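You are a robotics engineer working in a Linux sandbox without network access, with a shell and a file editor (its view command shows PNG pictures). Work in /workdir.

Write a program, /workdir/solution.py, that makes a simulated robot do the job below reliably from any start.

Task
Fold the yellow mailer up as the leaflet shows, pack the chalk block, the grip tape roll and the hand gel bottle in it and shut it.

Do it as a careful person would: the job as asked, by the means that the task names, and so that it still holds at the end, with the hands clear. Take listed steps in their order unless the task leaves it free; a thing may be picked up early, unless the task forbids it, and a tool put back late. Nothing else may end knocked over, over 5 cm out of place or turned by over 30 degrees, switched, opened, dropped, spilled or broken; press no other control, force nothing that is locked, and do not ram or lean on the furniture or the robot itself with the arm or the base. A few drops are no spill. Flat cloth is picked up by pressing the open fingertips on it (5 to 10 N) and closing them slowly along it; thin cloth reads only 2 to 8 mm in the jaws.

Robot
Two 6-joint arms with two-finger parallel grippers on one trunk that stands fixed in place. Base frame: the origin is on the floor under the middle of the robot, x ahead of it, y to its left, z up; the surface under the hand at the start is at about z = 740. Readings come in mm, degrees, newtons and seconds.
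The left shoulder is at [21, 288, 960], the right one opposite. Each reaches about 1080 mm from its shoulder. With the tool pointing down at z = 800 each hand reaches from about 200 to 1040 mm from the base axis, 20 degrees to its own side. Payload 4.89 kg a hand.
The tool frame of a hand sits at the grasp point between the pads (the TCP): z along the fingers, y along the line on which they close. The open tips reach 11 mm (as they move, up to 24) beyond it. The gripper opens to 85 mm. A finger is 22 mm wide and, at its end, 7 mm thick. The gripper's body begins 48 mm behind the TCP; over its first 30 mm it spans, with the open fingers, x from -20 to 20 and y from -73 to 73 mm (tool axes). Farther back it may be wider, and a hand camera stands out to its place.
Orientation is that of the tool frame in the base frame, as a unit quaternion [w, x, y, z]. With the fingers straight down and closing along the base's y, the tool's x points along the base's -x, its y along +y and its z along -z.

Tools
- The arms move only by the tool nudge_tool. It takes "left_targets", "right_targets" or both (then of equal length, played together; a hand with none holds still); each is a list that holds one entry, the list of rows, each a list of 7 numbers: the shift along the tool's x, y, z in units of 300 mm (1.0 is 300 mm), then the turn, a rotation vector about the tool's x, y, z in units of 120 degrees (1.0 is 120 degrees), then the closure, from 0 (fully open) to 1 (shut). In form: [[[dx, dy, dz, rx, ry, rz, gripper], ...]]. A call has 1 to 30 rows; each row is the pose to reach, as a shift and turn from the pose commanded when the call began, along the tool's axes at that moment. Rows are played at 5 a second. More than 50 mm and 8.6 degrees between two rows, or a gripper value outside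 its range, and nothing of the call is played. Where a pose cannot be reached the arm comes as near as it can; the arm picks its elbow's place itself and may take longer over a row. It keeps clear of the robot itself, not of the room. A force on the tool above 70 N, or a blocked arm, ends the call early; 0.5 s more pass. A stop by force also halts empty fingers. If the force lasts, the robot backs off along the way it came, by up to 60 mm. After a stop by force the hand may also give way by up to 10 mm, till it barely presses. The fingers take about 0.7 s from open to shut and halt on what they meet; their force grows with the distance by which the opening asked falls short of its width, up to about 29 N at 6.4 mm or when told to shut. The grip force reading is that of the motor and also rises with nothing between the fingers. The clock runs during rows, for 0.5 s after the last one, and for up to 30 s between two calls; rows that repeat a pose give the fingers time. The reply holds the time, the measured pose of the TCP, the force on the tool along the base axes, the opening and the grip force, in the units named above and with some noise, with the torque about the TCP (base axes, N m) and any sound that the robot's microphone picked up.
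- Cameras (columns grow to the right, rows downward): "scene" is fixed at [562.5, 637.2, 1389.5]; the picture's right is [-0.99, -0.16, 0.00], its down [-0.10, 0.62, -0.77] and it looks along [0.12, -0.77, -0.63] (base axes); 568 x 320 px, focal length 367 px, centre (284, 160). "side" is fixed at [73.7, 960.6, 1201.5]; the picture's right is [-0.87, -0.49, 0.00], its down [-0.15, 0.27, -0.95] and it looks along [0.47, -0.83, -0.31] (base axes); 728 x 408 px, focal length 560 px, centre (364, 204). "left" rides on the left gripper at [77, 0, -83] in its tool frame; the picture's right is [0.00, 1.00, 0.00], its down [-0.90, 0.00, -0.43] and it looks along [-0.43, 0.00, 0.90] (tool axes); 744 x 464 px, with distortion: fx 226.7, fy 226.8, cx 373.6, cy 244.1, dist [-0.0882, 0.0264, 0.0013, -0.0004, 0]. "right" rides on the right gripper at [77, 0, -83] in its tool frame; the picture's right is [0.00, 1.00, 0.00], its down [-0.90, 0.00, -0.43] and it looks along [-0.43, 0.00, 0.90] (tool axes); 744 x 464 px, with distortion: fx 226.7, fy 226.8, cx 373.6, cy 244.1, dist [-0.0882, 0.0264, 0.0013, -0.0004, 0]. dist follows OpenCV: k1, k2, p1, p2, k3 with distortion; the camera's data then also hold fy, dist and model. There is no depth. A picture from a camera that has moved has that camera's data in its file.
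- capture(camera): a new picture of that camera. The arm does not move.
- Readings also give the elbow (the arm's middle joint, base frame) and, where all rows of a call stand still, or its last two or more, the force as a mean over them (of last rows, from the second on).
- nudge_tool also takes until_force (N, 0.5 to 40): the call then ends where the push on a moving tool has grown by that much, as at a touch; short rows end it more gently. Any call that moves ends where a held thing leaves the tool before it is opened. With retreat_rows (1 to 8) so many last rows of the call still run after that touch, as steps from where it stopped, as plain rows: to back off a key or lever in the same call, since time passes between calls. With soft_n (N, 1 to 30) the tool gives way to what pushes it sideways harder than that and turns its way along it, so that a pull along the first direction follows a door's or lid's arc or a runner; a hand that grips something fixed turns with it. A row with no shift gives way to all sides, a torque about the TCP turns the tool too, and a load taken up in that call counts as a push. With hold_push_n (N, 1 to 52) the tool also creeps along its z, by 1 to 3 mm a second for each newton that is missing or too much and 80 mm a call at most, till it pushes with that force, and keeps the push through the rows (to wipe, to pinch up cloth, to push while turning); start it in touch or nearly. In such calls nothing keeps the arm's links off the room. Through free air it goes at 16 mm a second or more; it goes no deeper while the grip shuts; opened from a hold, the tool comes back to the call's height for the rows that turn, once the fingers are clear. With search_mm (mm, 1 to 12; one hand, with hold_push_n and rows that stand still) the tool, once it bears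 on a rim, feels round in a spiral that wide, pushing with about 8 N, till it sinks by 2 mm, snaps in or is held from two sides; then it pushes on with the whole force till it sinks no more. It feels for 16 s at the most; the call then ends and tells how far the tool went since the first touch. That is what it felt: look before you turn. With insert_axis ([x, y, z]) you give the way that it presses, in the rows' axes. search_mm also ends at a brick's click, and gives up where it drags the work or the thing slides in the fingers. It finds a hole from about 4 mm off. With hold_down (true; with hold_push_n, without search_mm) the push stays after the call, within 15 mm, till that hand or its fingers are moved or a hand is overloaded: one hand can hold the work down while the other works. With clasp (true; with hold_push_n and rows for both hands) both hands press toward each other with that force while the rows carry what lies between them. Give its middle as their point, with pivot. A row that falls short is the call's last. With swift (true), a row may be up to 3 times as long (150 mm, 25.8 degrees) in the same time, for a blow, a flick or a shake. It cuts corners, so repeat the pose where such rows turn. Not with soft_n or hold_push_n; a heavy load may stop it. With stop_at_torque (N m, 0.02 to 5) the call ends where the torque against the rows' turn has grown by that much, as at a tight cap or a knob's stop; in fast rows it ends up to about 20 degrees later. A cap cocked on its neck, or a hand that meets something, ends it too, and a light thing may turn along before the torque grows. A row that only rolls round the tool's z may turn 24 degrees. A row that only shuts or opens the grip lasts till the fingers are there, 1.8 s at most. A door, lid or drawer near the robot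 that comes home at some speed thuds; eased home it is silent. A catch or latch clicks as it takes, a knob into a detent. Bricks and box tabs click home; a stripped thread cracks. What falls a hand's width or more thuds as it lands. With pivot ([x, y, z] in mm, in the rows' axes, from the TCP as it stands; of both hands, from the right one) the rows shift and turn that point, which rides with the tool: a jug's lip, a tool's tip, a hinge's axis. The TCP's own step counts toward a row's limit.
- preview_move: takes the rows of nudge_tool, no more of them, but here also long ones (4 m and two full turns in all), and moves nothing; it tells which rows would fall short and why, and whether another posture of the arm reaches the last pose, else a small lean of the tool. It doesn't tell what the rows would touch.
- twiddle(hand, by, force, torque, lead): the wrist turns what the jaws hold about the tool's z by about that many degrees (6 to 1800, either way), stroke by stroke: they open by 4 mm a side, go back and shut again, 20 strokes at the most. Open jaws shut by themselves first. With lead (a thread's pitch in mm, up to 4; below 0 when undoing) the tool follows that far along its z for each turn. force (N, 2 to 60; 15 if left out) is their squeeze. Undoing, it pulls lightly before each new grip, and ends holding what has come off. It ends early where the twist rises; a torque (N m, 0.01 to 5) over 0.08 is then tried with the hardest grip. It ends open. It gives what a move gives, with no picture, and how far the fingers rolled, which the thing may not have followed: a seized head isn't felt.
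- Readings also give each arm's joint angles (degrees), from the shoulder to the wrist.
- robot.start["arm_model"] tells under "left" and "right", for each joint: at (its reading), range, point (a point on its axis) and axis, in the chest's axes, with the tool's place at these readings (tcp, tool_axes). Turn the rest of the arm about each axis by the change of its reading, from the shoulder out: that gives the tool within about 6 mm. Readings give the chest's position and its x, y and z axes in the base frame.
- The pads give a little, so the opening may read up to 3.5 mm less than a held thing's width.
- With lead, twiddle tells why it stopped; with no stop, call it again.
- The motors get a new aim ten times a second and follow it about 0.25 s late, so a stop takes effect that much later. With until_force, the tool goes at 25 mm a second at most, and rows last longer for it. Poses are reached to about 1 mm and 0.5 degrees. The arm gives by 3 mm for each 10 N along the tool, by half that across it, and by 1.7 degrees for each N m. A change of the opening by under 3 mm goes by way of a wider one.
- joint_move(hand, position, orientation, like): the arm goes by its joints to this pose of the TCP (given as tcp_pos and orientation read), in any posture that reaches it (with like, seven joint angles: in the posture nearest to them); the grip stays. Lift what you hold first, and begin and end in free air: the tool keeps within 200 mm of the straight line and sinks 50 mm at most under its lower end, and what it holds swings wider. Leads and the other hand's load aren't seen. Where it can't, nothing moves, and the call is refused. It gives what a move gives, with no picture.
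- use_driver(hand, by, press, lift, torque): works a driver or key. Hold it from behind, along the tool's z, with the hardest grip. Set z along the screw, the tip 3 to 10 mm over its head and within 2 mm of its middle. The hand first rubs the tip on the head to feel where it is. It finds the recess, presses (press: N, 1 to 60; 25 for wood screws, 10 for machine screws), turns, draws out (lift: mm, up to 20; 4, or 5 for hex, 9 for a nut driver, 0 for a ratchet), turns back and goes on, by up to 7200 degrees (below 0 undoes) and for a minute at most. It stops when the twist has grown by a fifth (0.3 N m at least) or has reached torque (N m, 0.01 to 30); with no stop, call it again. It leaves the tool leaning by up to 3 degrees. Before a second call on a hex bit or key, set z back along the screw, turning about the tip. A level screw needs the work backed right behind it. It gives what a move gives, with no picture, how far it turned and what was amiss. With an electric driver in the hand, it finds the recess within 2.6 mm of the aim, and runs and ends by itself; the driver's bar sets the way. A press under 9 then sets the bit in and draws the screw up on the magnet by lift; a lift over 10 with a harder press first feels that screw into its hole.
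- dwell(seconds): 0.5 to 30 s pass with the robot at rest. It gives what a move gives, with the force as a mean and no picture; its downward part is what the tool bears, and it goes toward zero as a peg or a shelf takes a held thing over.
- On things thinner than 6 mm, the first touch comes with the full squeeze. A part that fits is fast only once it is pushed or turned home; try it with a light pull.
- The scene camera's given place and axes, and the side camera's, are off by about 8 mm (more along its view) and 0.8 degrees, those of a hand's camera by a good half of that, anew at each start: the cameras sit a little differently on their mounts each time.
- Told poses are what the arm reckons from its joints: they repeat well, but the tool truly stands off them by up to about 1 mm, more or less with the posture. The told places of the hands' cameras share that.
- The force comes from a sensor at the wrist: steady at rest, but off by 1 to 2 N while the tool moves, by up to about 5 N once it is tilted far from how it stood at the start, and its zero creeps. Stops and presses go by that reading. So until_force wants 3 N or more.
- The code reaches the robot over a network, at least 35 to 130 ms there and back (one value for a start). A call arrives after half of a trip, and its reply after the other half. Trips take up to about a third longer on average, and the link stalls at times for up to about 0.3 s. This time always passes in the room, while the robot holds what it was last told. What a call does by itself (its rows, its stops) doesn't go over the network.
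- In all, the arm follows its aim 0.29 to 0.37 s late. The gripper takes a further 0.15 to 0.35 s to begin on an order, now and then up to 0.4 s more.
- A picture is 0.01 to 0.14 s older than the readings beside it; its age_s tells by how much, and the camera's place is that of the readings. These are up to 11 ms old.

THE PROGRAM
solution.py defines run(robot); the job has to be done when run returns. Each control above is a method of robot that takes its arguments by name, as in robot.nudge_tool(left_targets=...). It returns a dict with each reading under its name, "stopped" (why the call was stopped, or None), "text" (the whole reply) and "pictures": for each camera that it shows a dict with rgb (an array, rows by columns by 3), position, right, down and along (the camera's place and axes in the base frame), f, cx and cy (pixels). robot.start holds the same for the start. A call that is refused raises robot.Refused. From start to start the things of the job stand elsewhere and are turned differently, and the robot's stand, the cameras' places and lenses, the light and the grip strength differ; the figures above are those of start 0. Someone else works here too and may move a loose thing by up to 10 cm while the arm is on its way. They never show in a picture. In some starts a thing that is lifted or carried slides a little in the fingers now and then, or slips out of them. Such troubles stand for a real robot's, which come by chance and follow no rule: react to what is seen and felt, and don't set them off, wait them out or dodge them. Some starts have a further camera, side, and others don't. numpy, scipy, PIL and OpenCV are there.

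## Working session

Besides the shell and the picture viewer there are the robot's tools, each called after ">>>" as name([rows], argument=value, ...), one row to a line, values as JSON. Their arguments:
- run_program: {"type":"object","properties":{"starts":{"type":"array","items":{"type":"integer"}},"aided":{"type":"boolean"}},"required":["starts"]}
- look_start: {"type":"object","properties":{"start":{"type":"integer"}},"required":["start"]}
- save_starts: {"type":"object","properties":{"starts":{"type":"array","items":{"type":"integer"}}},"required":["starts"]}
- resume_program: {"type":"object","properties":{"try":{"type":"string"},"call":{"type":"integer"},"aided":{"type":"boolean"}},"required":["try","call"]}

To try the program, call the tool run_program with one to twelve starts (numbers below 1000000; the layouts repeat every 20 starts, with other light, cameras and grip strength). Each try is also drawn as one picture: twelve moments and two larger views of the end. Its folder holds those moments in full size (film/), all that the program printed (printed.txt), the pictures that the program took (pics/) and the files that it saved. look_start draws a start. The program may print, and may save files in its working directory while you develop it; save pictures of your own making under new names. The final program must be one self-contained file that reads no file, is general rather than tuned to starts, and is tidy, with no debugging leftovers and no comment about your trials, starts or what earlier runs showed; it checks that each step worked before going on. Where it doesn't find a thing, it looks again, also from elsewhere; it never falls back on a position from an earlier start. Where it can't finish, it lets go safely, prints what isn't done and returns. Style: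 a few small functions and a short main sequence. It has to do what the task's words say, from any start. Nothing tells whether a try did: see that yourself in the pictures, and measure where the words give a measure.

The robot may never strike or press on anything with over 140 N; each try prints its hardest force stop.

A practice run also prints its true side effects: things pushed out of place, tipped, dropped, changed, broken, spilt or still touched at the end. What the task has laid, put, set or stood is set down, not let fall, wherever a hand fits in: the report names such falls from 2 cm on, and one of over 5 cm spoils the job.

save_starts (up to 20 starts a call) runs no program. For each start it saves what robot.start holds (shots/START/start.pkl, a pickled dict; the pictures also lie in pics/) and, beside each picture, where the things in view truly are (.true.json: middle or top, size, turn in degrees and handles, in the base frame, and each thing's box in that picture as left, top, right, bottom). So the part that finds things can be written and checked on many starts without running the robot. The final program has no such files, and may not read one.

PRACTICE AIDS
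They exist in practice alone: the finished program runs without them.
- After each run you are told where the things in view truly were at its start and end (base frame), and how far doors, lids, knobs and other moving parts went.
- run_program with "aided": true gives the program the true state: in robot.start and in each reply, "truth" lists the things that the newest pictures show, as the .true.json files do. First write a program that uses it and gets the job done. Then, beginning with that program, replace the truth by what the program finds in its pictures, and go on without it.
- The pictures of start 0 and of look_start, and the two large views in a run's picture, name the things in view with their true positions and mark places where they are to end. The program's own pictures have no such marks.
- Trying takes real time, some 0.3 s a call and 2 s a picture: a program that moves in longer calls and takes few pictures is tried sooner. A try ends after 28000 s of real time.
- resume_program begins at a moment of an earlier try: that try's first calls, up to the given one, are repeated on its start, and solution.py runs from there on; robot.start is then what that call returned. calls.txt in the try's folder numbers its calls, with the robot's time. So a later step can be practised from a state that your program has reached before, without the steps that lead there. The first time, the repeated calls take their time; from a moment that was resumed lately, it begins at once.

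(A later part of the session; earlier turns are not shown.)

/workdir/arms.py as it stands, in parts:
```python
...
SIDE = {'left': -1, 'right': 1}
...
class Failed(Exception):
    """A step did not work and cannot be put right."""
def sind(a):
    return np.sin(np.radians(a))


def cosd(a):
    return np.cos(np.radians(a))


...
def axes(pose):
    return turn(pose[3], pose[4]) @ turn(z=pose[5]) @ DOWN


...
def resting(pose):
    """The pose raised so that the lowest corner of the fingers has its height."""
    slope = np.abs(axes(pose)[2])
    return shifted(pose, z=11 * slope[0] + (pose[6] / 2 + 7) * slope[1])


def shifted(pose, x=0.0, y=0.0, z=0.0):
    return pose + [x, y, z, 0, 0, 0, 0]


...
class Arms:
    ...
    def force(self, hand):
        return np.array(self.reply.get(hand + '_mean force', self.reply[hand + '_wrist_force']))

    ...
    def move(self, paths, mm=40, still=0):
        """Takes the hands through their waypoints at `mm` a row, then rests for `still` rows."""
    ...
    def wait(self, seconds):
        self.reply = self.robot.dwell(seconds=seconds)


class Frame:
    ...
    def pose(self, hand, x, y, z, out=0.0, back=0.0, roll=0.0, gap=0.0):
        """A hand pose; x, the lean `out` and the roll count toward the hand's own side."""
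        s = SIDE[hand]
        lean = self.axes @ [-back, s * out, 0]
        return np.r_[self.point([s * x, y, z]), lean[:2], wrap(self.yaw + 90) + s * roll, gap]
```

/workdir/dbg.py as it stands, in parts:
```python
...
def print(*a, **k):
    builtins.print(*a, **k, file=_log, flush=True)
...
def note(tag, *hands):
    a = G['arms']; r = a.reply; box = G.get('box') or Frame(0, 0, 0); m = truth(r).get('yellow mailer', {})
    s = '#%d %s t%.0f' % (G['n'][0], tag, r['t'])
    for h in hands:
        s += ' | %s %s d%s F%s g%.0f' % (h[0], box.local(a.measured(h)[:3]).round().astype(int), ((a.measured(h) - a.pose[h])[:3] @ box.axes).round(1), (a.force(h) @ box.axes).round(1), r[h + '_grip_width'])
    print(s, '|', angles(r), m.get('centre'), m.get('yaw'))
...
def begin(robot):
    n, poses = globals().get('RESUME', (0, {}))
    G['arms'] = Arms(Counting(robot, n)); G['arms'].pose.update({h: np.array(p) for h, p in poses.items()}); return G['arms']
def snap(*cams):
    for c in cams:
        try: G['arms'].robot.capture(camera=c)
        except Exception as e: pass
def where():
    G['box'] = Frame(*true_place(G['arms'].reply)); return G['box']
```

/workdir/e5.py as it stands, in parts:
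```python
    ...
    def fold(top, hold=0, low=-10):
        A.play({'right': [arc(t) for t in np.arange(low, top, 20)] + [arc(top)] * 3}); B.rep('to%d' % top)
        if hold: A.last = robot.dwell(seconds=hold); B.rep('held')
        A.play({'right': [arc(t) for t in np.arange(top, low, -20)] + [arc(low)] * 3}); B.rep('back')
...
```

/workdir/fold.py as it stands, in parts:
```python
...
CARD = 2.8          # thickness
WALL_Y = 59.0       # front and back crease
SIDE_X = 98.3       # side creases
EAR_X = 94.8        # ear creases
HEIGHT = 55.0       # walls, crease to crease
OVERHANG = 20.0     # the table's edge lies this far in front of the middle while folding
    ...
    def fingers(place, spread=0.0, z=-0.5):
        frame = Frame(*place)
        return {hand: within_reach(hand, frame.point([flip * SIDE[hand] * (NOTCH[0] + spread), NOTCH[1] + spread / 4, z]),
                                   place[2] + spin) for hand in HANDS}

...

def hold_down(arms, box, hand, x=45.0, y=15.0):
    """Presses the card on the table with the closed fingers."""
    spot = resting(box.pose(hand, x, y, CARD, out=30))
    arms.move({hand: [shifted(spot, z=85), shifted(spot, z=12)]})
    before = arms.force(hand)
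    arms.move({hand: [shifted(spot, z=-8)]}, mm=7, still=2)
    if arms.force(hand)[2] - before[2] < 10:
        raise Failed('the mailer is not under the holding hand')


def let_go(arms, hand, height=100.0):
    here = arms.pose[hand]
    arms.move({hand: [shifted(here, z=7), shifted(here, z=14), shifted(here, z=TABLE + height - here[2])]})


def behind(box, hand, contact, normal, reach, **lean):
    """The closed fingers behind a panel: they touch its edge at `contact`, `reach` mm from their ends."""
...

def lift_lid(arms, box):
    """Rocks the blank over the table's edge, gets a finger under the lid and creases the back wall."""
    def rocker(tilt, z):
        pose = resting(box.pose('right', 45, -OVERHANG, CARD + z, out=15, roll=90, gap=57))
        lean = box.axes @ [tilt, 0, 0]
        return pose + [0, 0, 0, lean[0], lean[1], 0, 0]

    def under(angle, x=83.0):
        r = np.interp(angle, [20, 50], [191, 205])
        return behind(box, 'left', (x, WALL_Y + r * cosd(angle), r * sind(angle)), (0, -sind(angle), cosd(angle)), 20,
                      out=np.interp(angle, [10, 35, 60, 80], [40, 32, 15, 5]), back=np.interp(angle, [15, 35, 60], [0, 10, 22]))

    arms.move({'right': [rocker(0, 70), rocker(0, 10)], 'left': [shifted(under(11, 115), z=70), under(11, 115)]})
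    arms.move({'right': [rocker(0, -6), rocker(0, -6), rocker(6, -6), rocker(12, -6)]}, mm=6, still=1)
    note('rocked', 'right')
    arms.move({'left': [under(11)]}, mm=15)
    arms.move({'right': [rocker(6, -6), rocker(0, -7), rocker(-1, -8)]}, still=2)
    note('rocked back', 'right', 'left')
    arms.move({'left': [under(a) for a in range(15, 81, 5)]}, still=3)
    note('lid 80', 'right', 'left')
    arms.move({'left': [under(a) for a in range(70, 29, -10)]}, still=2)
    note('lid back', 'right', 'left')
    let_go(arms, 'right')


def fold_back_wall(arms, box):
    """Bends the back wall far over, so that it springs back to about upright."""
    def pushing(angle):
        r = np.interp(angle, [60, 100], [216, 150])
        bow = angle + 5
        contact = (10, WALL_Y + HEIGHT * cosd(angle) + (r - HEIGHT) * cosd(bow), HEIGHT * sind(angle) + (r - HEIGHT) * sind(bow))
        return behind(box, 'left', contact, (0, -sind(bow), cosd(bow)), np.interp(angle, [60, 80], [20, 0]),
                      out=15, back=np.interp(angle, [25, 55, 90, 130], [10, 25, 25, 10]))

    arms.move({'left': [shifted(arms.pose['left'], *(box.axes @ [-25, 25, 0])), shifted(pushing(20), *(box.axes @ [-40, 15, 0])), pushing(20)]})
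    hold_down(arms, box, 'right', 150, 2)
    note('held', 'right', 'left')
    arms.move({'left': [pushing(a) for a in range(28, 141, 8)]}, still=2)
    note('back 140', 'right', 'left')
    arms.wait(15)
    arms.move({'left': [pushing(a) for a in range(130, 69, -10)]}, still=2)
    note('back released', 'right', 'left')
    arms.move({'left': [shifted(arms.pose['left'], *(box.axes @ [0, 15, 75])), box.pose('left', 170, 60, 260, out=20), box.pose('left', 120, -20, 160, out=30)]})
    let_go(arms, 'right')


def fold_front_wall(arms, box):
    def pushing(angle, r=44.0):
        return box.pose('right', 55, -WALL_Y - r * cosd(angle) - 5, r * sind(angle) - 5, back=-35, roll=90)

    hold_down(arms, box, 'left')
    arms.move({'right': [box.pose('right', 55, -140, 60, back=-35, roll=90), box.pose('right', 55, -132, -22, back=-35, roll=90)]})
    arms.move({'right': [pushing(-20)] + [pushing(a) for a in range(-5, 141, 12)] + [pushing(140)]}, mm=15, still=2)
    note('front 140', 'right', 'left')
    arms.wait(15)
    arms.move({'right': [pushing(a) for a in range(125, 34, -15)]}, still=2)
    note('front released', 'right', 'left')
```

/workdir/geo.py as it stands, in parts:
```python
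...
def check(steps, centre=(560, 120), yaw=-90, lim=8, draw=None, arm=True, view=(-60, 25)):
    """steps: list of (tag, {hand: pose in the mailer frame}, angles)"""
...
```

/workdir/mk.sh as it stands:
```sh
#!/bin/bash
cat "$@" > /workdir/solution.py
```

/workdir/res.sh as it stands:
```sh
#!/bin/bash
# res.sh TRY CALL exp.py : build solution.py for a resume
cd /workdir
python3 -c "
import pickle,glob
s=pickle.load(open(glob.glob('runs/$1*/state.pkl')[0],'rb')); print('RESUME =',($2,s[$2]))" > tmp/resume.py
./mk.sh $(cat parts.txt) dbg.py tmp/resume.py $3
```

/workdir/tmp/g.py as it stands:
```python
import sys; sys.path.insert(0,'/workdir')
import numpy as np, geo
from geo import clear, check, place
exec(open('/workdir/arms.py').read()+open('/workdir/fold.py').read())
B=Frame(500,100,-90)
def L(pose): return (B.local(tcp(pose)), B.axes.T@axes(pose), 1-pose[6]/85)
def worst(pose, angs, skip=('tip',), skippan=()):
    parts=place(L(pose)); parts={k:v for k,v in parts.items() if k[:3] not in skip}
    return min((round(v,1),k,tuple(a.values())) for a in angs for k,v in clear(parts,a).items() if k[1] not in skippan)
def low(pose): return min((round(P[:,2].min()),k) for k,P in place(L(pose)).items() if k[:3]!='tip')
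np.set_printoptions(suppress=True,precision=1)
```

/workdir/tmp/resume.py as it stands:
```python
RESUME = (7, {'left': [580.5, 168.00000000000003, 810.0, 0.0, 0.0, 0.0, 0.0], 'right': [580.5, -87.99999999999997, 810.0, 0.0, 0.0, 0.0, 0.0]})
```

>>> resume_program(try="016_start18", call=7, aided=true)

```text
start 18: the program ran to its end; ended at 80 s after 22 calls; force stops 0; side effects: kit box is still touched; picture: runs/019_start18/film.png
truly, at the start (base frame, mm): yellow mailer middle [629.0, 56.0, 741.0], turned -95.0 degrees; chalk block middle [527.0, -310.0, 755.0], turned 124.0 degrees; yellow mailer inside top [633.0, 55.0, 743.0], turned -95.0 degrees; grip tape roll middle [633.0, -220.0, 752.0], turned -27.0 degrees; hand gel bottle middle [755.0, -178.0, 751.0], turned 43.0 degrees; yellow mailer front wall middle [544.0, 63.0, 741.0], turned to 0.0 degrees (shut 90.0, open 0.0); yellow mailer left front ear middle [555.0, 184.0, 741.0], turned to -0.0 degrees (shut 90.0, open 0.0); yellow mailer left outer wall middle [640.0, 181.0, 741.0], turned to -0.0 degrees (shut 90.0, open 0.0); yellow mailer left wall top middle [643.0, 212.0, 741.0], turned to 0.0 degrees (shut 90.0, open 0.0); yellow mailer left inner wall middle [646.0, 242.0, 741.0], turned to 0.0 degrees (shut 90.0, open 0.0); yellow mailer right front ear middle [534.0, -57.0, 741.0], turned to -0.0 degrees (shut 90.0, open 0.0); yellow mailer back wall middle [716.0, 48.0, 741.0], turned to -0.0 degrees (shut 90.0, open 0.0); yellow mailer left back ear middle [725.0, 169.0, 741.0], turned to 0.0 degrees (shut 90.0, open 0.0); vinyl hand weight middle [594.0, -490.0, 764.0], turned 0.0 degrees; yellow mailer right outer wall middle [619.0, -70.0, 741.0],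 turned to -0.0 degrees (shut 90.0, open 0.0); vinyl hand weight middle [506.0, -490.0, 761.0], turned 0.0 degrees
truly, at the end (base frame, mm): yellow mailer middle [437.0, 40.0, 741.0], turned -83.0 degrees; chalk block middle [527.0, -310.0, 755.0], turned 124.0 degrees; yellow mailer inside top [441.0, 40.0, 743.0], turned -83.0 degrees; grip tape roll middle [633.0, -220.0, 752.0], turned -27.0 degrees; hand gel bottle middle [755.0, -178.0, 751.0], turned 43.0 degrees; yellow mailer right outer wall middle [451.0, -86.0, 742.0], turned to 1.0 degrees (shut 90.0, open 0.0); yellow mailer right wall top middle [455.0, -116.0, 743.0], turned to -0.0 degrees (shut 90.0, open 0.0); yellow mailer right back ear middle [520.0, -73.0, 765.0], turned to -1.2 degrees (shut 90.0, open 0.0); yellow mailer right front ear middle [366.0, -90.0, 741.0], turned to 0.0 degrees (shut 90.0, open 0.0); yellow mailer right inner wall middle [458.0, -146.0, 743.0], turned to -0.0 degrees (shut 90.0, open 0.0); yellow mailer tuck flap middle [569.0, 55.0, 920.0], turned to 0.0 degrees (shut 90.0, open 0.0); yellow mailer left lid wing middle [527.0, 158.0, 847.0], turned to -0.0 degrees (shut 90.0, open 0.0); yellow mailer lid middle [539.0, 51.0, 845.0], turned to 1.1 degrees (shut 90.0, open 0.0); yellow mailer back wall middle [506.0, 48.0, 767.0], turned to 66.7 degrees (shut 90.0, open 0.0); yellow mailer front wall middle [351.0, 30.0, 741.0], turned to -0.2 degrees (shut 90.0, open 0.0); yellow mailer right lid wing middle [551.0, -55.0, 847.0], turned to 0.0 degrees (shut 90.0, open 0.0)
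truly, parts that move: yellow mailer front wall turns from 90 (shut) to 0 (open) degrees: 0 at the start, -0.2 to 0 on the way, -0.2 at the end; yellow mailer left front ear turns from 90 (shut) to 0 (open) degrees: -0 at the start, -0 to -0 on the way, 0 at the end; yellow mailer left outer wall turns from 90 (shut) to 0 (open) degrees: -0 at the start, -0 to -0 on the way, 0 at the end; yellow mailer left wall top turns from 90 (shut) to 0 (open) degrees: 0 at the start, 0 to 0 on the way, -0 at the end; yellow mailer left inner wall turns from 90 (shut) to 0 (open) degrees: 0 at the start, 0 to 0 on the way, -0 at the end; yellow mailer right front ear turns from 90 (shut) to 0 (open) degrees: -0 at the start, -0 to -0 on the way, 0 at the end; yellow mailer back wall turns from 90 (shut) to 0 (open) degrees: -0 at the start, -0.4 to 119.4 on the way, 66.7 at the end; yellow mailer left back ear turns from 90 (shut) to 0 (open) degrees: 0 at the start, 0 to 0 on the way, -0 at the end
```

```bash
cd /workdir && ./lg; ./sheet '' 3 520
```

```text
22:03
runs/019_start18
#9 rocked t23 | r [ 46 -93 -14] d[ 0.6 -0.2 -0.5] F[-0.3 -0.   0.5] g0 |  [455.0, 41.0, 746.0] -90.0
#11 under t25 | l [-68 239  36] d[-0.1 -0.2  0.4] F[ 1.1 -0.8  4.6] g0 | r [ 45 -93 -14] d[ 0.5 -0.1 -0.4] F[-0.2 -0.1  0.3] g0 |  [454.0, 41.0, 746.0] -90.0
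#14 over t33 | l [-68 239  36] d[-0.1 -0.2  0.3] F[ 1.3 -0.6  4.5] g0 | r [85 -3 30] d[ 0.2 -0.5  0.1] F[-1.1  0.8  0.4] g0 |  [450.0, 40.0, 745.0] -91.0
#15 held t36 | l [-68 239  36] d[-0.1 -0.4  0.2] F[ 1.  -0.5  3.9] g0 | r [86 -3 11] d[0.6 0.2 5.4] F[-1.   1.6 16.5] g0 | bwall=9 lid=7 rbear=1 rowall=2 [451.0, 40.0, 745.0] -91.0
#18 a30 t39 | l [-67 228  66] d[-0.6 -0.1 -0.5] F[0.5 0.5 3.5] g0 | r [86 -3 12] d[ 0.6 -0.2  6.2] F[-1.1  0.2 19.2] g0 | bwall=12 lid=10 rbear=1 rowall=4 [450.0, 40.0, 748.0] -91.0
#19 a50 t42 | l [-65 190 120] d[-0.4 -0.2  0.2] F[0.3 1.2 4. ] g0 | r [86 -4 13] d[ 0.6 -0.9  6.9] F[-0.7 -1.3 21.5] g0 | bwall=26 lid=12 rbear=1 rowall=6 [446.0, 40.0, 751.0] -89.0
#20 a70 t46 | l [-62 134 157] d[-0.7  0.2  0. ] F[0.3 0.4 4.2] g0 | r [86 -4 12] d[ 0.6 -1.   6. ] F[-1.  -1.2 18.3] g0 | bwall=54 lid=12 rbear=-1 rowall=5 [445.0, 40.0, 750.0] -89.0
#21 a90 t50 | l [-59  68 173] d[-0.2  0.  -0.4] F[0.5 0.5 4.2] g0 | r [85 -4 12] d[ 0.4 -1.2  5.7] F[-1.5 -2.  16.8] g0 | bwall=77 lid=10 rbear=-5 rowall=5 [441.0, 40.0, 749.0] -86.0
#22 a110 t54 | l [-57   1 166] d[-0.3  0.2  0.2] F[1.5 0.1 4.9] g0 | r [85 -4 11] d[-0.1 -1.   5.4] F[-1.8 -2.3 16.4] g0 | bwall=99 lid=8 rbear=-1 rowall=1 [437.0, 40.0, 741.0] -84.0
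#23 a128 t57 | l [-54 -53 142] d[0.1 0.2 0.7] F[0.7 0.2 5.4] g0 | r [85 -4 11] d[-0.  -0.9  5.4] F[-1.8 -2.1 16.3] g0 | bwall=119 lid=8 rbear=-1 rowall=1 [437.0, 40.0, 741.0] -84.0
#26 waited t78 | l [-54 -53 142] d[0.2 0.2 0.7] F[ 1.3 -0.   5.5] g0 | r [85 -4 11] d[ 0.1 -0.6  5.3] F[-1.8 -1.7 16.2] g0 | bwall=119 lid=7 rbear=-1 rowall=1 [437.0, 40.0, 741.0] -83.0
#27 released t80 | l [-63 161 143] d[-0.1 -0.4  0.4] F[ 1.1 -0.2  4.7] g0 | r [85 -4 11] d[ 0.1 -0.6  5.3] F[-1.8 -1.3 16.6] g0 | bwall=67 lid=1 rbear=-1 rowall=1 [437.0, 40.0, 741.0] -83.0
```

View /workdir/tmp/sheet.png

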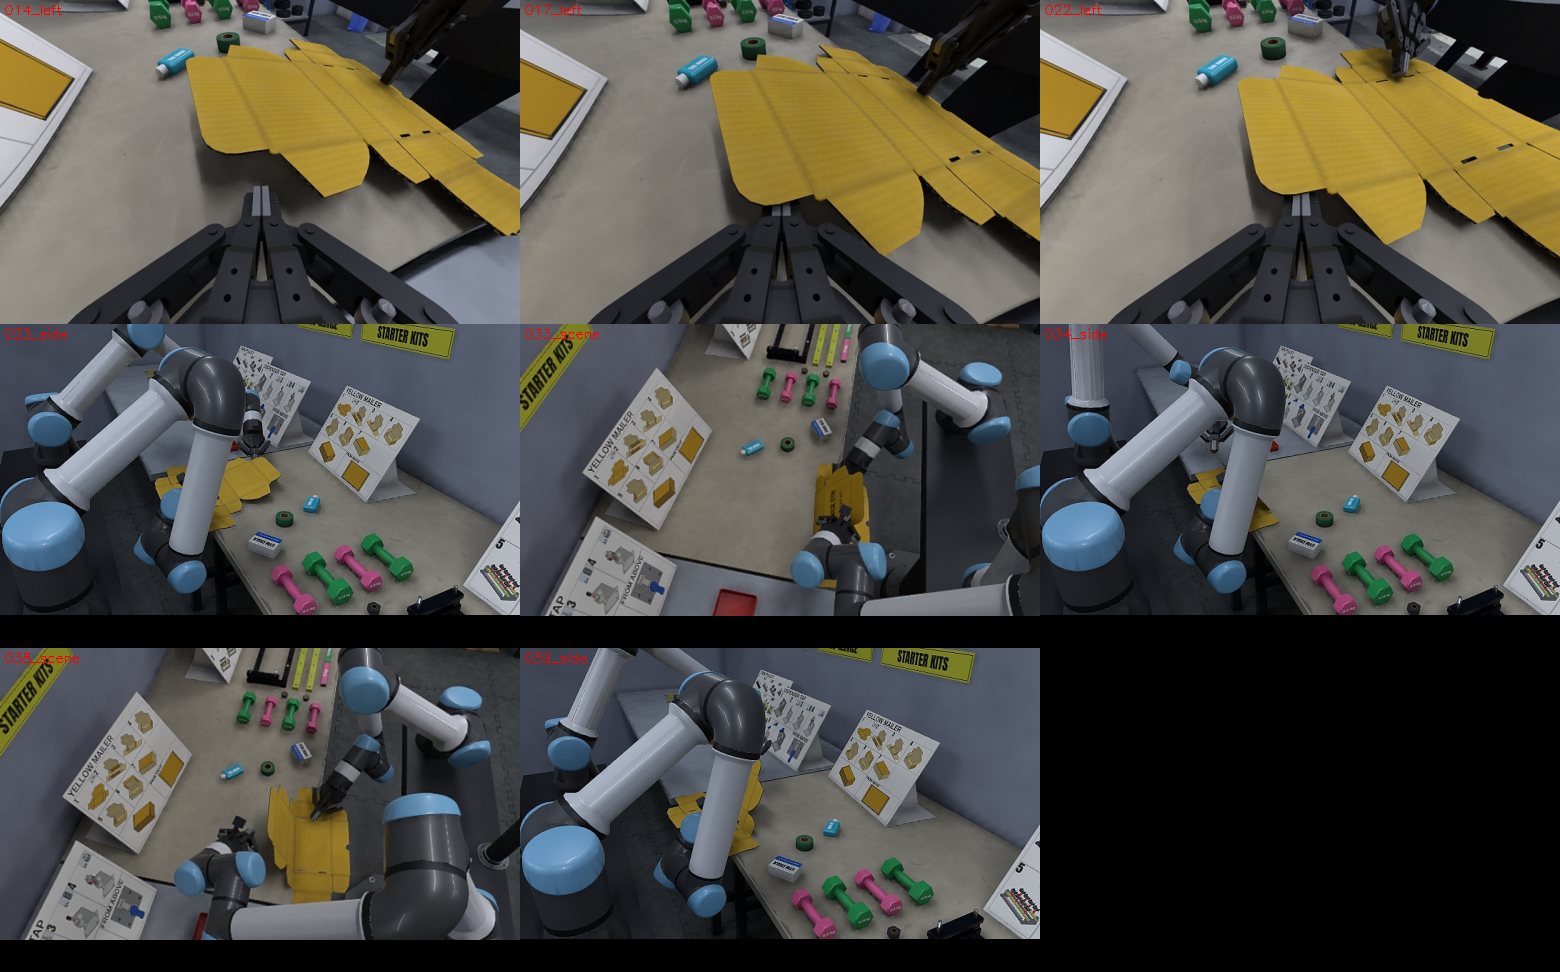

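```bash
cd /workdir
python3 - <<'EOF'
s=open('/workdir/fold.py').read()
i=s.index('def hold_down'); j=s.index('def let_go')
s=s[:i]+'''def hold_down(arms, box, hand, x=45.0, y=15.0, over=85.0, back=0.0):
    """Presses the card on the table with the closed fingers."""
    spot = resting(box.pose(hand, x, y, CARD, out=30, back=back))
    arms.move({hand: [shifted(spot, z=over), shifted(spot, z=12)]})
    before = arms.force(hand)
    arms.move({hand: [shifted(spot, z=-13)]}, mm=5, still=2)
    if arms.force(hand)[2] - before[2] < 10:
        raise Failed('the mailer is not under the holding hand')


'''+s[j:]
i=s.index('def lift_lid'); j=s.index('def fold_front_wall')
s=s[:i]+'''def fold_back_wall(arms, box):
    """Rocks the blank over the table's edge, gets a finger under the lid and bends the back wall far over with it."""
    def rocker(tilt):
        return resting(box.pose('right', 45, -OVERHANG - 68 * cosd(tilt) - 11, CARD - 68 * sind(tilt), out=30))

    def under(angle, x=83.0):
        contact = (x, WALL_Y + 191 * cosd(angle), 191 * sind(angle))
        return behind(box, 'left', contact, (0, -sind(angle), cosd(angle)), 27, out=52, back=19, roll=-70)

    def swing(start, end, step):
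        arms.move({'left': [under(a) for a in np.arange(start, end, step)] + [under(end)]}, still=2)

    arms.move({'right': [shifted(rocker(0), z=70), shifted(rocker(0), z=10)], 'left': [shifted(under(20, 125), z=50), under(20, 120)]})
    arms.move({'right': [rocker(0), rocker(7), rocker(14)]}, mm=5)
    arms.move({'left': [under(16.5, 105), under(16.5), under(19)]}, mm=15)
    note('under', 'right', 'left')
    arms.move({'right': [shifted(rocker(14), z=15), shifted(rocker(0), z=25)]})
    hold_down(arms, box, 'right', 40, 15, over=25, back=-10)
    note('held', 'right', 'left')
    swing(19, 85, 1.3)
    note('85', 'right', 'left')
    swing(80, 38, -7)
    note('back', 'right', 'left')
    let_go(arms, 'right', 35)
    hold_down(arms, box, 'right', 145, 2, over=25)
    note('held', 'right', 'left')
    swing(40, 75, 5)
    swing(75, 143, 1.3)
    note('143', 'right', 'left')
    arms.wait(15)
    swing(135, 70, -7)
    note('released', 'right', 'left')
    arms.move({'left': [under(66, 130), box.pose('left', 190, 60, 220, out=35), box.pose('left', 120, -10, 130, out=30)]})
    let_go(arms, 'right')


'''+s[j:]
open('/workdir/fold.py','w').write(s)
EOF
cat > e8.py <<'EOF'
def run(robot):
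    arms = begin(robot)
    try:
        fold_back_wall(arms, where()); snap('scene', 'side'); arms.wait(.5); note('back done')
        fold_front_wall(arms, where()); snap('scene', 'side'); arms.wait(.5); note('front done')
    except Failed as e:
        print('FAILED', e); note('failed', 'left', 'right')
EOF
./res.sh 016 7 e8.py
```

```text
(no output)
```

>>> resume_program(try="016_start18", call=7, aided=true)

```text
start 18: the program ran to its end; ended at 123 s after 31 calls; force stops 0; side effects: kit box is still touched; picture: runs/020_start18/film.png
truly, at the start (base frame, mm): yellow mailer middle [629.0, 56.0, 741.0], turned -95.0 degrees; chalk block middle [527.0, -310.0, 755.0], turned 124.0 degrees; yellow mailer inside top [633.0, 55.0, 743.0], turned -95.0 degrees; grip tape roll middle [633.0, -220.0, 752.0], turned -27.0 degrees; hand gel bottle middle [755.0, -178.0, 751.0], turned 43.0 degrees; yellow mailer front wall middle [544.0, 63.0, 741.0], turned to 0.0 degrees (shut 90.0, open 0.0); yellow mailer left front ear middle [555.0, 184.0, 741.0], turned to -0.0 degrees (shut 90.0, open 0.0); yellow mailer left outer wall middle [640.0, 181.0, 741.0], turned to -0.0 degrees (shut 90.0, open 0.0); yellow mailer left wall top middle [643.0, 212.0, 741.0], turned to 0.0 degrees (shut 90.0, open 0.0); yellow mailer left inner wall middle [646.0, 242.0, 741.0], turned to 0.0 degrees (shut 90.0, open 0.0); yellow mailer right front ear middle [534.0, -57.0, 741.0], turned to -0.0 degrees (shut 90.0, open 0.0); yellow mailer back wall middle [716.0, 48.0, 741.0], turned to -0.0 degrees (shut 90.0, open 0.0); yellow mailer left back ear middle [725.0, 169.0, 741.0], turned to 0.0 degrees (shut 90.0, open 0.0); vinyl hand weight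 middle [594.0, -490.0, 764.0], turned 0.0 degrees; yellow mailer right outer wall middle [619.0, -70.0, 741.0], turned to -0.0 degrees (shut 90.0, open 0.0); vinyl hand weight middle [506.0, -490.0, 761.0], turned 0.0 degrees
truly, at the end (base frame, mm): yellow mailer middle [456.0, 40.0, 741.0], turned -89.0 degrees; chalk block middle [527.0, -310.0, 755.0], turned 124.0 degrees; yellow mailer inside top [460.0, 40.0, 743.0], turned -89.0 degrees; grip tape roll middle [633.0, -220.0, 752.0], turned -27.0 degrees; hand gel bottle middle [755.0, -178.0, 751.0], turned 43.0 degrees; yellow mailer left outer wall middle [454.0, 166.0, 741.0], turned to 0.1 degrees (shut 90.0, open 0.0); yellow mailer back wall middle [520.0, 41.0, 769.0], turned to 79.6 degrees (shut 90.0, open 0.0); yellow mailer front wall middle [392.0, 39.0, 768.0], turned to 80.5 degrees (shut 90.0, open 0.0); yellow mailer left back ear middle [518.0, 162.0, 767.0], turned to -1.0 degrees (shut 90.0, open 0.0); yellow mailer right front ear middle [393.0, -82.0, 767.0], turned to -1.3 degrees (shut 90.0, open 0.0); yellow mailer left front ear middle [390.0, 160.0, 767.0], turned to -1.3 degrees (shut 90.0, open 0.0); yellow mailer left wall top middle [453.0, 197.0, 742.0], turned to -0.0 degrees (shut 90.0, open 0.0); yellow mailer left lid wing middle [532.0, 148.0, 854.0], turned to -0.0 degrees (shut 90.0, open 0.0); yellow mailer lid middle [534.0, 41.0, 852.0], turned to 1.1 degrees (shut 90.0, open 0.0); yellow mailer left inner wall middle [453.0, 227.0, 742.0], turned to -0.0 degrees (shut 90.0, open 0.0); yellow mailer right outer wall middle [457.0, -86.0, 742.0], turned to 0.0 degrees (shut 90.0, open 0.0)
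truly, parts that move: yellow mailer front wall turns from 90 (shut) to 0 (open) degrees: 0 at the start, -0.1 to 135.4 on the way, 80.5 at the end; yellow mailer left front ear turns from 90 (shut) to 0 (open) degrees: -0 at the start, -2.1 to -0 on the way, -1.3 at the end; yellow mailer left outer wall turns from 90 (shut) to 0 (open) degrees: -0 at the start, -0 to 0.1 on the way, 0.1 at the end; yellow mailer left wall top turns from 90 (shut) to 0 (open) degrees: 0 at the start, 0 to 0 on the way, -0 at the end; yellow mailer left inner wall turns from 90 (shut) to 0 (open) degrees: 0 at the start, 0 to 0 on the way, -0 at the end; yellow mailer right front ear turns from 90 (shut) to 0 (open) degrees: -0 at the start, -2.1 to -0 on the way, -1.3 at the end; yellow mailer back wall turns from 90 (shut) to 0 (open) degrees: -0 at the start, -0.3 to 110.7 on the way, 79.6 at the end; yellow mailer left back ear turns from 90 (shut) to 0 (open) degrees: 0 at the start, -1 to 0 on the way, -1 at the end
```

```bash
cd /workdir && ./lg; ./sheet '' 2 600
```

```text
22:08
runs/020_start18
#10 under t24 | r [ 45 -97 -11] d[ 0.3 -0.2 -0.4] F[-1.4  0.4 -0.8] g0 | l [-68 239  35] d[-0.4 -0.4 -0.2] F[ 1.3 -0.8  4.4] g0 |  [455.0, 41.0, 746.0] -90.0
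#13 held t28 | r [40 16  5] d[ 0.5  0.7 10.2] F[ 2.7 -0.8 24.9] g0 | l [-68 239  35] d[-0.6 -0.6 -0.3] F[ 0.2 -0.8  3.7] g0 | bwall=11 lid=8 [454.0, 41.0, 741.0] -91.0
#15 85 t40 | r [40 16  5] d[ 0.3  0.7 10.2] F[ 2.  -1.5 25.3] g0 | l [-60  82 171] d[-0.1 -0.3 -0.2] F[1.  0.7 4.2] g0 | bwall=79 lid=10 [454.0, 41.0, 741.0] -91.0
#16 back t43 | r [40 16  5] d[ 0.3  0.7 10.2] F[ 2.2 -1.1 25.5] g0 | l [-66 213  92] d[-0.5 -0.6  0.3] F[ 1.3 -0.2  4.4] g0 | bwall=36 lid=1 [454.0, 41.0, 741.0] -91.0
#19 held t48 | r [145   1   4] d[ 0.1 -0.6 10.2] F[ 0.  -6.5 28.9] g0 | l [-66 213  92] d[-0.6 -0.5  0.3] F[ 0.9 -0.7  4.7] g0 | bwall=35 lid=1 rwtop=2 [453.0, 40.0, 742.0] -91.0
#22 143 t63 | r [145   2   4] d[ 0.1 -0.1 10.2] F[-0.6 -5.4 28.6] g0 | l [-53 -93 109] d[-0.6 -0.2  0.4] F[1.3 0.7 5.7] g0 | lid=14 rbear=-4 rlwing=-1 rwtop=2 [452.0, 40.0, 742.0] -90.0
#24 released t83 | r [145   3   4] d[ 0.2  0.6 10.5] F[-1.6 -4.4 28.4] g0 | l [-62 130 157] d[-0.5 -1.  -0.7] F[ 1.2 -0.8  4.6] g0 | bwall=81 lbear=-1 lid=1 rbear=-1 rlwing=-1 rwtop=2 [453.0, 40.0, 742.0] -90.0
#29 back done t90 | lbear=-1 rbear=-1 rlwing=-1 rwtop=1 [452.0, 40.0, 742.0] -90.0
#33 front 140 t103 | r [ 55 -31  26] d[ 0.3 -1.2  2.8] F[ 0.1 -3.7  6.6] g0 | l [-45  17   4] d[-0.4  1.7 10.4] F[ 1.1 -2.  31.4] g0 | bwall=80 fwall=135 lbear=-1 lfear=-2 lid=1 rfear=-2 rwtop=1 [455.0, 40.0, 741.0] -89.0
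#35 front released t121 | r [  55 -100   20] d[ 0.3 -0.4 -0.3] F[-0.3  0.6  1.8] g0 | l [-45  17   4] d[-0.4  2.  10.4] F[ 1.2 -1.4 31.5] g0 | bwall=80 fwall=80 lbear=-1 lfear=-1 lid=1 rfear=-1 [456.0, 40.0, 741.0] -89.0
#38 front done t123 | bwall=80 fwall=80 lbear=-1 lfear=-1 lid=1 rfear=-1 [456.0, 40.0, 741.0] -89.0
```

View /workdir/tmp/sheet.png

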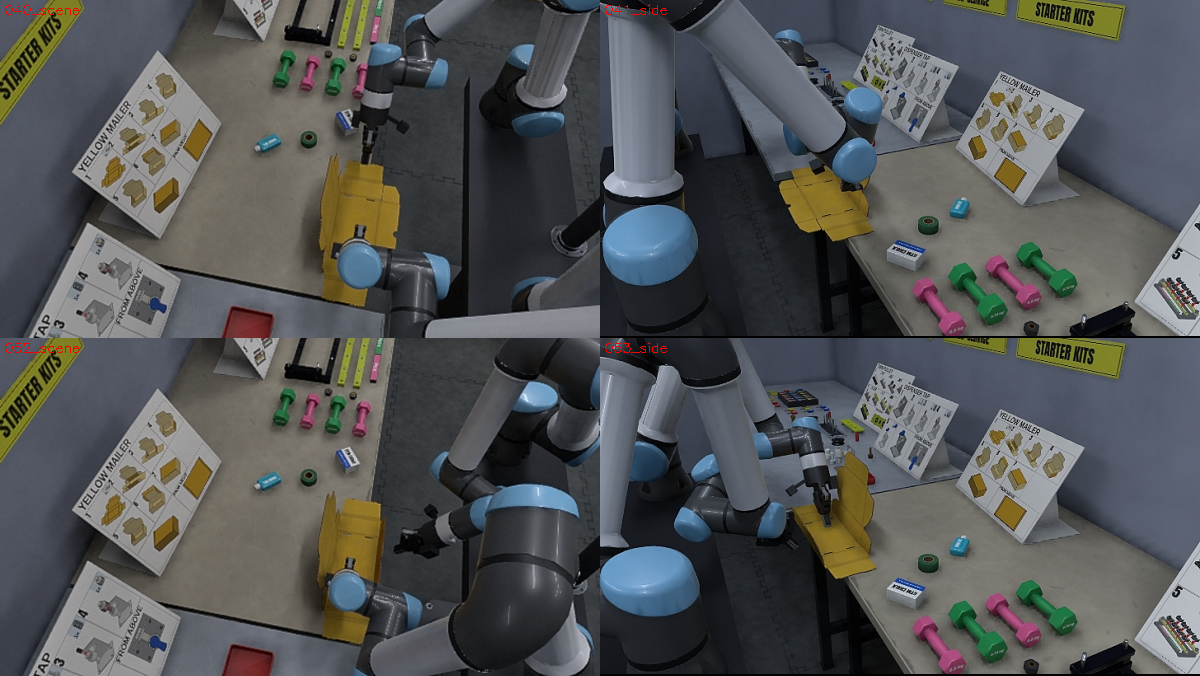

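```bash
cd /workdir
cat > sides.py <<'EOF'


def against(box, hand, contact, normal, **lean):
    """The closed fingers with their end on a panel at `contact`, on the side to which `normal` points."""
    pose = box.pose(hand, *contact, **lean)
    normal = box.axes @ (np.array(normal) * [SIDE[hand], 1, 1])
    x, y, z = axes(pose).T @ normal
    return shifted(pose, *(normal * (CARD / 2 + 11 * abs(x) + max(7 * abs(y), 12.7 * abs(y) + 4 * z))))


def ear_pose(box, hand, end, angle, wall=83.0, r=40.0):
    """The finger behind an ear of the front (end = -1) or the back wall (end = 1)."""
    up, inward = np.array([0, end * cosd(wall), sind(wall)]), np.array([0, -end * sind(wall), cosd(wall)])
    along = np.array([1.0, 0, 0])
    contact = [EAR_X, end * WALL_Y, CARD / 2] + 13 * up + r * (cosd(angle) * along + sind(angle) * inward)
    if end > 0:
        lean = dict(out=np.interp(angle, [45, 90, 150], [42, 28, 12]), back=np.interp(angle, [45, 120], [0, -12]))
    else:
        lean = dict(out=np.interp(angle, [0, 60, 150], [15, 20, 12]), back=np.interp(angle, [30, 110], [-15, 0]))
    pose = against(box, hand, contact, sind(angle) * along - cosd(angle) * inward, **lean)
    return shifted(pose, z=max(0.0, resting(box.pose(hand, 0, 0, CARD + 4, **lean))[2] - pose[2]))


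def fold_ear(arms, box, hand, end):
    start = ear_pose(box, hand, end, -18)
    away = box.axes @ [SIDE[hand] * 35, 0, 75]
    arms.move({hand: [shifted(start, *away), start]})
    arms.move({hand: [ear_pose(box, hand, end, a) for a in range(-6, 151, 12)]}, still=12)
    note('ear', hand)
    arms.move({hand: [ear_pose(box, hand, end, a) for a in range(135, 59, -15)] + [shifted(ear_pose(box, hand, end, 60), *away)]})
    note('ear released', hand)


def side_under(box, hand, angle, r=92.0):
    contact = (SIDE_X + r * cosd(angle), -55.5, r * sind(angle))
    return behind(box, hand, contact, (-sind(angle), 0, cosd(angle)), np.interp(angle, [20, 70], [30, 24]),
                  back=np.interp(angle, [30, 90], [-35, -28]), out=np.interp(angle, [30, 90], [0, 12]))


def side_over(box, hand, angle, d=42.0):
    """The finger on the inner wall, which is turned by `angle` from pointing straight up."""
    top = np.array([SIDE_X - 6.7 * sind(angle / 2), 0, CARD / 2 + HEIGHT + 6.7 * cosd(angle / 2)])
    contact = top + d * np.array([-sind(angle), 0, cosd(angle)]) + [0, np.interp(angle, [0, 50], [-35, -5]), 0]
    return against(box, hand, contact, (cosd(angle), 0, sind(angle)), out=np.interp(angle, [0, 40, 80], [18, 10, 0]),
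                   back=np.interp(angle, [0, 50], [-22, 0]))


def astride(box, hand, inner_x, inner_z, out, gap):
    """The jaws across the side wall, given by the end of the inner pad."""
    return box.pose(hand, inner_x + gap / 2 * cosd(out), -5, inner_z - gap / 2 * sind(out), out=out, gap=gap)
EOF
echo "arms.py fold.py sides.py" > parts.txt
sed -i "s#open('/workdir/fold.py').read())#open('/workdir/fold.py').read()+open('/workdir/sides.py').read())#" tmp/g.py
cat > tmp/h3.py <<'EOF'
exec(open('/workdir/tmp/g.py').read())
hold=L(resting(B.pose('left',45,15,CARD,out=30)))
st=[]
W={'back':83,'front':83}
for e in (-18,0,45,90,120,150): st.append(('f%d'%e,{'left':hold,'right':L(ear_pose(B,'right',-1,e))},{**W,'fearR':max(e,0)}))
for e in (-18,0,45,90,120,150): st.append(('b%d'%e,{'left':hold,'right':L(ear_pose(B,'right',1,e))},{**W,'fearR':85,'bearR':max(e,0)}))
W.update(fearR=90,bearR=90)
for a in (0,20,45,70,90): st.append(('s%d'%a,{'left':hold,'right':L(side_under(B,'right',a))},{**W,'outerR':a}))
for a in (0,25,50,85): st.append(('o%d'%a,{'left':hold,'right':L(side_over(B,'right',a))},{**W,'outerR':90,'topR':a/2,'innerR':a/2}))
for a,k in ((85,(53,62.5,0,52)),(135,(55,25,15,50)),(180,(90,20,0,10))): st.append(('a%d'%a,{'left':hold,'right':L(astride(B,'right',*k))},{**W,'outerR':90,'topR':a/2,'innerR':a/2}))
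check(st,centre=(456,40),draw='/workdir/tmp/chk.png',view=(-75,20))
EOF
python3 tmp/h3.py
```

```text
f-18 | l q[131 165  60  11] tip+/base:0 link+/z:32 | r q[147 190  83  27] || hands 162 link- link+
f0 | l q[131 165  60  11] tip+/base:0 link+/z:32 | r q[146 189  82  25] tip+/fearR:0 tip-/fearR:0 || hands 159 link- link+
f45 | l q[131 165  60  11] tip+/base:0 link+/z:32 | r q[143 184  76  21] tip+/fearR:0 || hands 149 link- link+
f90 | l q[131 165  60  11] tip+/base:0 link+/z:32 | r q[132 165  75  21] tip+/fearR:0 || hands 110 link- link+
f120 | l q[131 165  60  11] tip+/base:0 link+/z:32 | r q[126 156  76  23] tip+/fearR:0 || hands 86 link- link+
f150 | l q[131 165  60  11] tip+/base:0 link+/z:32 | r q[124 155  79  27] tip+/fearR:0 link+/fearR:5 || hands 63 link- link+
b-18 | l q[131 165  60  11] tip+/base:0 link+/z:32 | r q[123 160  48   3] link+/bearR:6 link+/wingR:7 link-/z:26 body/z:47 || hands 165 tip- tip+
b0 | l q[131 165  60  11] tip+/base:0 link+/z:32 | r q[126 161  48   2] tip+/bearR:0 tip-/bearR:0 link-/z:27 body/z:48 || hands 168 tip- tip+
b45 | l q[131 165  60  11] tip+/base:0 link+/z:32 | r q[130 163  48   3] tip+/bearR:0 link-/z:31 body/z:52 || hands 163 tip- tip+
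b90 | l q[131 165  60  11] tip+/base:0 link+/z:32 | r q[132 175  65  17] tip+/bearR:0 || hands 126 link- link+
b120 | l q[131 165  60  11] tip+/base:0 link+/z:32 | r q[130 177  76  23] link-/fearR:7 tip+/bearR:0 || hands 93 link- link+
b150 | l q[131 165  60  11] tip+/base:0 link+/z:32 | r q[124 169  85  28] tip+/bearR:0 || hands 59 link- link+
s0 | l q[131 165  60  11] tip+/base:0 link+/z:32 | r q[147 223 107  26] tip+/innerR:0 link+/innerR:6 tip-/innerR:1 link-/innerR:6 link+/z:-11 link-/z:-11 body/z:26 cam/z:-2 || hands 190 tip- link+
s20 | l q[131 165  60  11] tip+/base:0 link+/z:32 | r q[149 218 107  25] tip+/innerR:1 link+/innerR:6 link-/innerR:2 link+/z:19 link-/z:19 cam/z:28 || hands 192 link- link+
s45 | l q[131 165  60  11] tip+/base:0 link+/z:32 | r q[148 206 103  26] tip+/innerR:0 link+/innerR:2 link-/innerR:0 || hands 177 link- link+
s70 | l q[131 165  60  11] tip+/base:0 link+/z:32 | r q[145 196  98  28] tip+/innerR:0 link+/innerR:0 || hands 154 link- link+
s90 | l q[131 165  60  11] tip+/base:0 link+/z:32 | r q[142 192  94  31] tip+/topR:2 tip+/innerR:0 link+/innerR:0 || hands 132 link- link+
o0 | l q[131 165  60  11] tip+/base:0 link+/z:32 | r q[141 179  83  26] tip+/innerR:0 || hands 139 link- tip+
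o25 | l q[131 165  60  11] tip+/base:0 link+/z:32 | r q[129 156  83  27] tip+/innerR:0 || hands 112 link- tip+
o50 | l q[131 165  60  11] tip+/base:0 link+/z:32 | r q[116 138  83  28] tip+/innerR:0 || hands 82 link- link+
o85 | l q[131 165  60  11] tip+/base:0 link+/z:32 | r q[111 135  90  32] tip+/innerR:0 tip-/innerR:1 || hands 45 link- link+
a85 | l q[131 165  60  11] tip+/base:0 link+/z:32 | r q[115 137  90  30] tip+/innerR:0 || hands 55 link- link+
a135 | l q[131 165  60  11] tip+/base:0 link+/z:32 | r q[124 156  76  24] tip+/innerR:1 || hands 73 link- link+
a180 | l q[131 165  60  11] tip+/base:0 link+/z:32 | r q[118 144  90  29] tip-/outerR:0 link-/outerR:5 tip+/topR:2 link+/topR:5 tip-/topR:2 link-/topR:5 tip+/innerR:0 link+/innerR:5 || hands 65 link- link+
```

```bash
cd /workdir && python3 -c "
import pickle; s=pickle.load(open('shots/0/start.pkl','rb')); print(s['arm_model']['right'])"
cat > e8.py <<'EOF'
def run(robot):
    arms = begin(robot); box = where(); h = 'right'
    try:
        arms.move({h: [box.pose(h, 110, -110, 90, back=-25, roll=40)]})
        fold_ear(arms, box, h, -1); fold_ear(arms, box, h, 1); snap('scene', 'right')
        arms.move({h: [box.pose(h, 190, -70, 90, back=-25), shifted(side_under(box, h, -3), *(box.axes @ [0, -30, 30])), shifted(side_under(box, h, -3), *(box.axes @ [0, -30, -5]))]}); note('ready', h)
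        arms.move({h: [side_under(box, h, -5)]}, mm=12); note('under', h); snap('right')
        for a in (20, 45, 70, 90):
            arms.move({h: [side_under(box, h, b) for b in np.arange(a - 20, a + 1, 4)]}, still=2); note('s%d' % a, h)
        snap('scene', 'right')
        for a in (0, 25, 50, 70, 85):
            arms.move({h: [side_over(box, h, a)]}, mm=6, still=2); note('o%d' % a, h)
        snap('scene', 'right')
    except Failed as e:
        print('FAILED', e); note('failed', 'left', 'right')
EOF
./res.sh 020 38 e8.py
```

```text
{'at': [-16.74, -8.3, 0.0, 119.06, 110.75, 89.99, -16.82], 'range': [[-170.0, 170.0], [-95.0, 112.0], [0.0, 0.0], [2.0, 164.0], [-66.0, 273.0], [-170.0, 170.0], [-175.0, 175.0]], 'point': [[60.0, -420.0, 0.0], [99.7, -287.9, 0.0], [99.7, -287.9, 0.0], [3.3, -395.6, 420.6], [354.3, -501.2, 281.6], [390.9, -379.6, 281.6], [486.6, -408.4, 181.6]], 'axis': [[0.0, 0.0, 1.0], [0.288, 0.9576, 0.0], [0.0, 0.0, 0.0], [0.288, 0.9576, 0.0], [-0.288, -0.9576, 0.0], [-0.9576, 0.288, 0.0002], [-0.0002, 0.0002, -1.0]], 'slides': [False, False, False, False, False, False, False], 'tcp': [486.6, -408.3, 39.5], 'tool_axes': [[-1.0, -0.0013, 0.0002], [-0.0013, 1.0, 0.0002], [-0.0002, 0.0002, -1.0]]}
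```

>>> resume_program(try="020_start18", call=38, aided=true)

```text
start 18: the program ran to its end; ended at 170 s after 25 calls; force stops 0; side effects: kit box is still touched; kit box right inner is still touched; picture: runs/021_start18/film.png
truly, at the start (base frame, mm): yellow mailer middle [629.0, 56.0, 741.0], turned -95.0 degrees; chalk block middle [527.0, -310.0, 755.0], turned 124.0 degrees; yellow mailer inside top [633.0, 55.0, 743.0], turned -95.0 degrees; grip tape roll middle [633.0, -220.0, 752.0], turned -27.0 degrees; hand gel bottle middle [755.0, -178.0, 751.0], turned 43.0 degrees; yellow mailer front wall middle [544.0, 63.0, 741.0], turned to 0.0 degrees (shut 90.0, open 0.0); yellow mailer left front ear middle [555.0, 184.0, 741.0], turned to -0.0 degrees (shut 90.0, open 0.0); yellow mailer left outer wall middle [640.0, 181.0, 741.0], turned to -0.0 degrees (shut 90.0, open 0.0); yellow mailer left wall top middle [643.0, 212.0, 741.0], turned to 0.0 degrees (shut 90.0, open 0.0); yellow mailer left inner wall middle [646.0, 242.0, 741.0], turned to 0.0 degrees (shut 90.0, open 0.0); yellow mailer right front ear middle [534.0, -57.0, 741.0], turned to -0.0 degrees (shut 90.0, open 0.0); yellow mailer back wall middle [716.0, 48.0, 741.0], turned to -0.0 degrees (shut 90.0, open 0.0); yellow mailer left back ear middle [725.0, 169.0, 741.0], turned to 0.0 degrees (shut 90.0, open 0.0); vinyl hand weight middle [594.0, -490.0, 764.0], turned 0.0 degrees; yellow mailer right outer wall middle [619.0, -70.0, 741.0], turned to -0.0 degrees (shut 90.0, open 0.0); vinyl hand weight middle [506.0, -490.0, 761.0], turned 0.0 degrees
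truly, at the end (base frame, mm): yellow mailer middle [456.0, 40.0, 741.0], turned -89.0 degrees; chalk block middle [527.0, -310.0, 755.0], turned 124.0 degrees; yellow mailer inside top [460.0, 40.0, 743.0], turned -89.0 degrees; grip tape roll middle [633.0, -220.0, 752.0], turned -27.0 degrees; hand gel bottle middle [755.0, -178.0, 751.0], turned 43.0 degrees; yellow mailer right inner wall middle [458.0, -22.0, 804.0], turned to 18.1 degrees (shut 90.0, open 0.0); yellow mailer right wall top middle [458.0, -52.0, 798.0], turned to 59.5 degrees (shut 90.0, open 0.0); yellow mailer left outer wall middle [453.0, 166.0, 741.0], turned to 0.1 degrees (shut 90.0, open 0.0); yellow mailer right front ear middle [418.0, -50.0, 773.0], turned to 104.2 degrees (shut 90.0, open 0.0); yellow mailer right outer wall middle [458.0, -57.0, 769.0], turned to 93.4 degrees (shut 90.0, open 0.0); yellow mailer back wall middle [522.0, 41.0, 768.0], turned to 75.4 degrees (shut 90.0, open 0.0); yellow mailer left back ear middle [520.0, 162.0, 767.0], turned to -0.9 degrees (shut 90.0, open 0.0); yellow mailer right back ear middle [499.0, -47.0, 773.0], turned to 105.2 degrees (shut 90.0, open 0.0); yellow mailer front wall middle [391.0, 38.0, 768.0], turned to 76.5 degrees (shut 90.0, open 0.0); yellow mailer left front ear middle [388.0, 159.0, 767.0], turned to -1.2 degrees (shut 90.0, open 0.0); yellow mailer left wall top middle [453.0, 197.0, 742.0], turned to -0.0 degrees (shut 90.0, open 0.0)
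truly, parts that move: yellow mailer front wall turns from 90 (shut) to 0 (open) degrees: 0 at the start, -0.1 to 135.4 on the way, 76.5 at the end; yellow mailer left front ear turns from 90 (shut) to 0 (open) degrees: -0 at the start, -2.1 to -0 on the way, -1.2 at the end; yellow mailer left outer wall turns from 90 (shut) to 0 (open) degrees: -0 at the start, -0 to 0.1 on the way, 0.1 at the end; yellow mailer left wall top turns from 90 (shut) to 0 (open) degrees: 0 at the start, 0 to 0 on the way, -0 at the end; yellow mailer left inner wall turns from 90 (shut) to 0 (open) degrees: 0 at the start, 0 to 0 on the way, -0 at the end; yellow mailer right front ear turns from 90 (shut) to 0 (open) degrees: -0 at the start, -2.1 to 145.5 on the way, 104.2 at the end; yellow mailer back wall turns from 90 (shut) to 0 (open) degrees: -0 at the start, -0.3 to 110.7 on the way, 75.4 at the end; yellow mailer left back ear turns from 90 (shut) to 0 (open) degrees: 0 at the start, -1 to 0 on the way, -0.9 at the end
```

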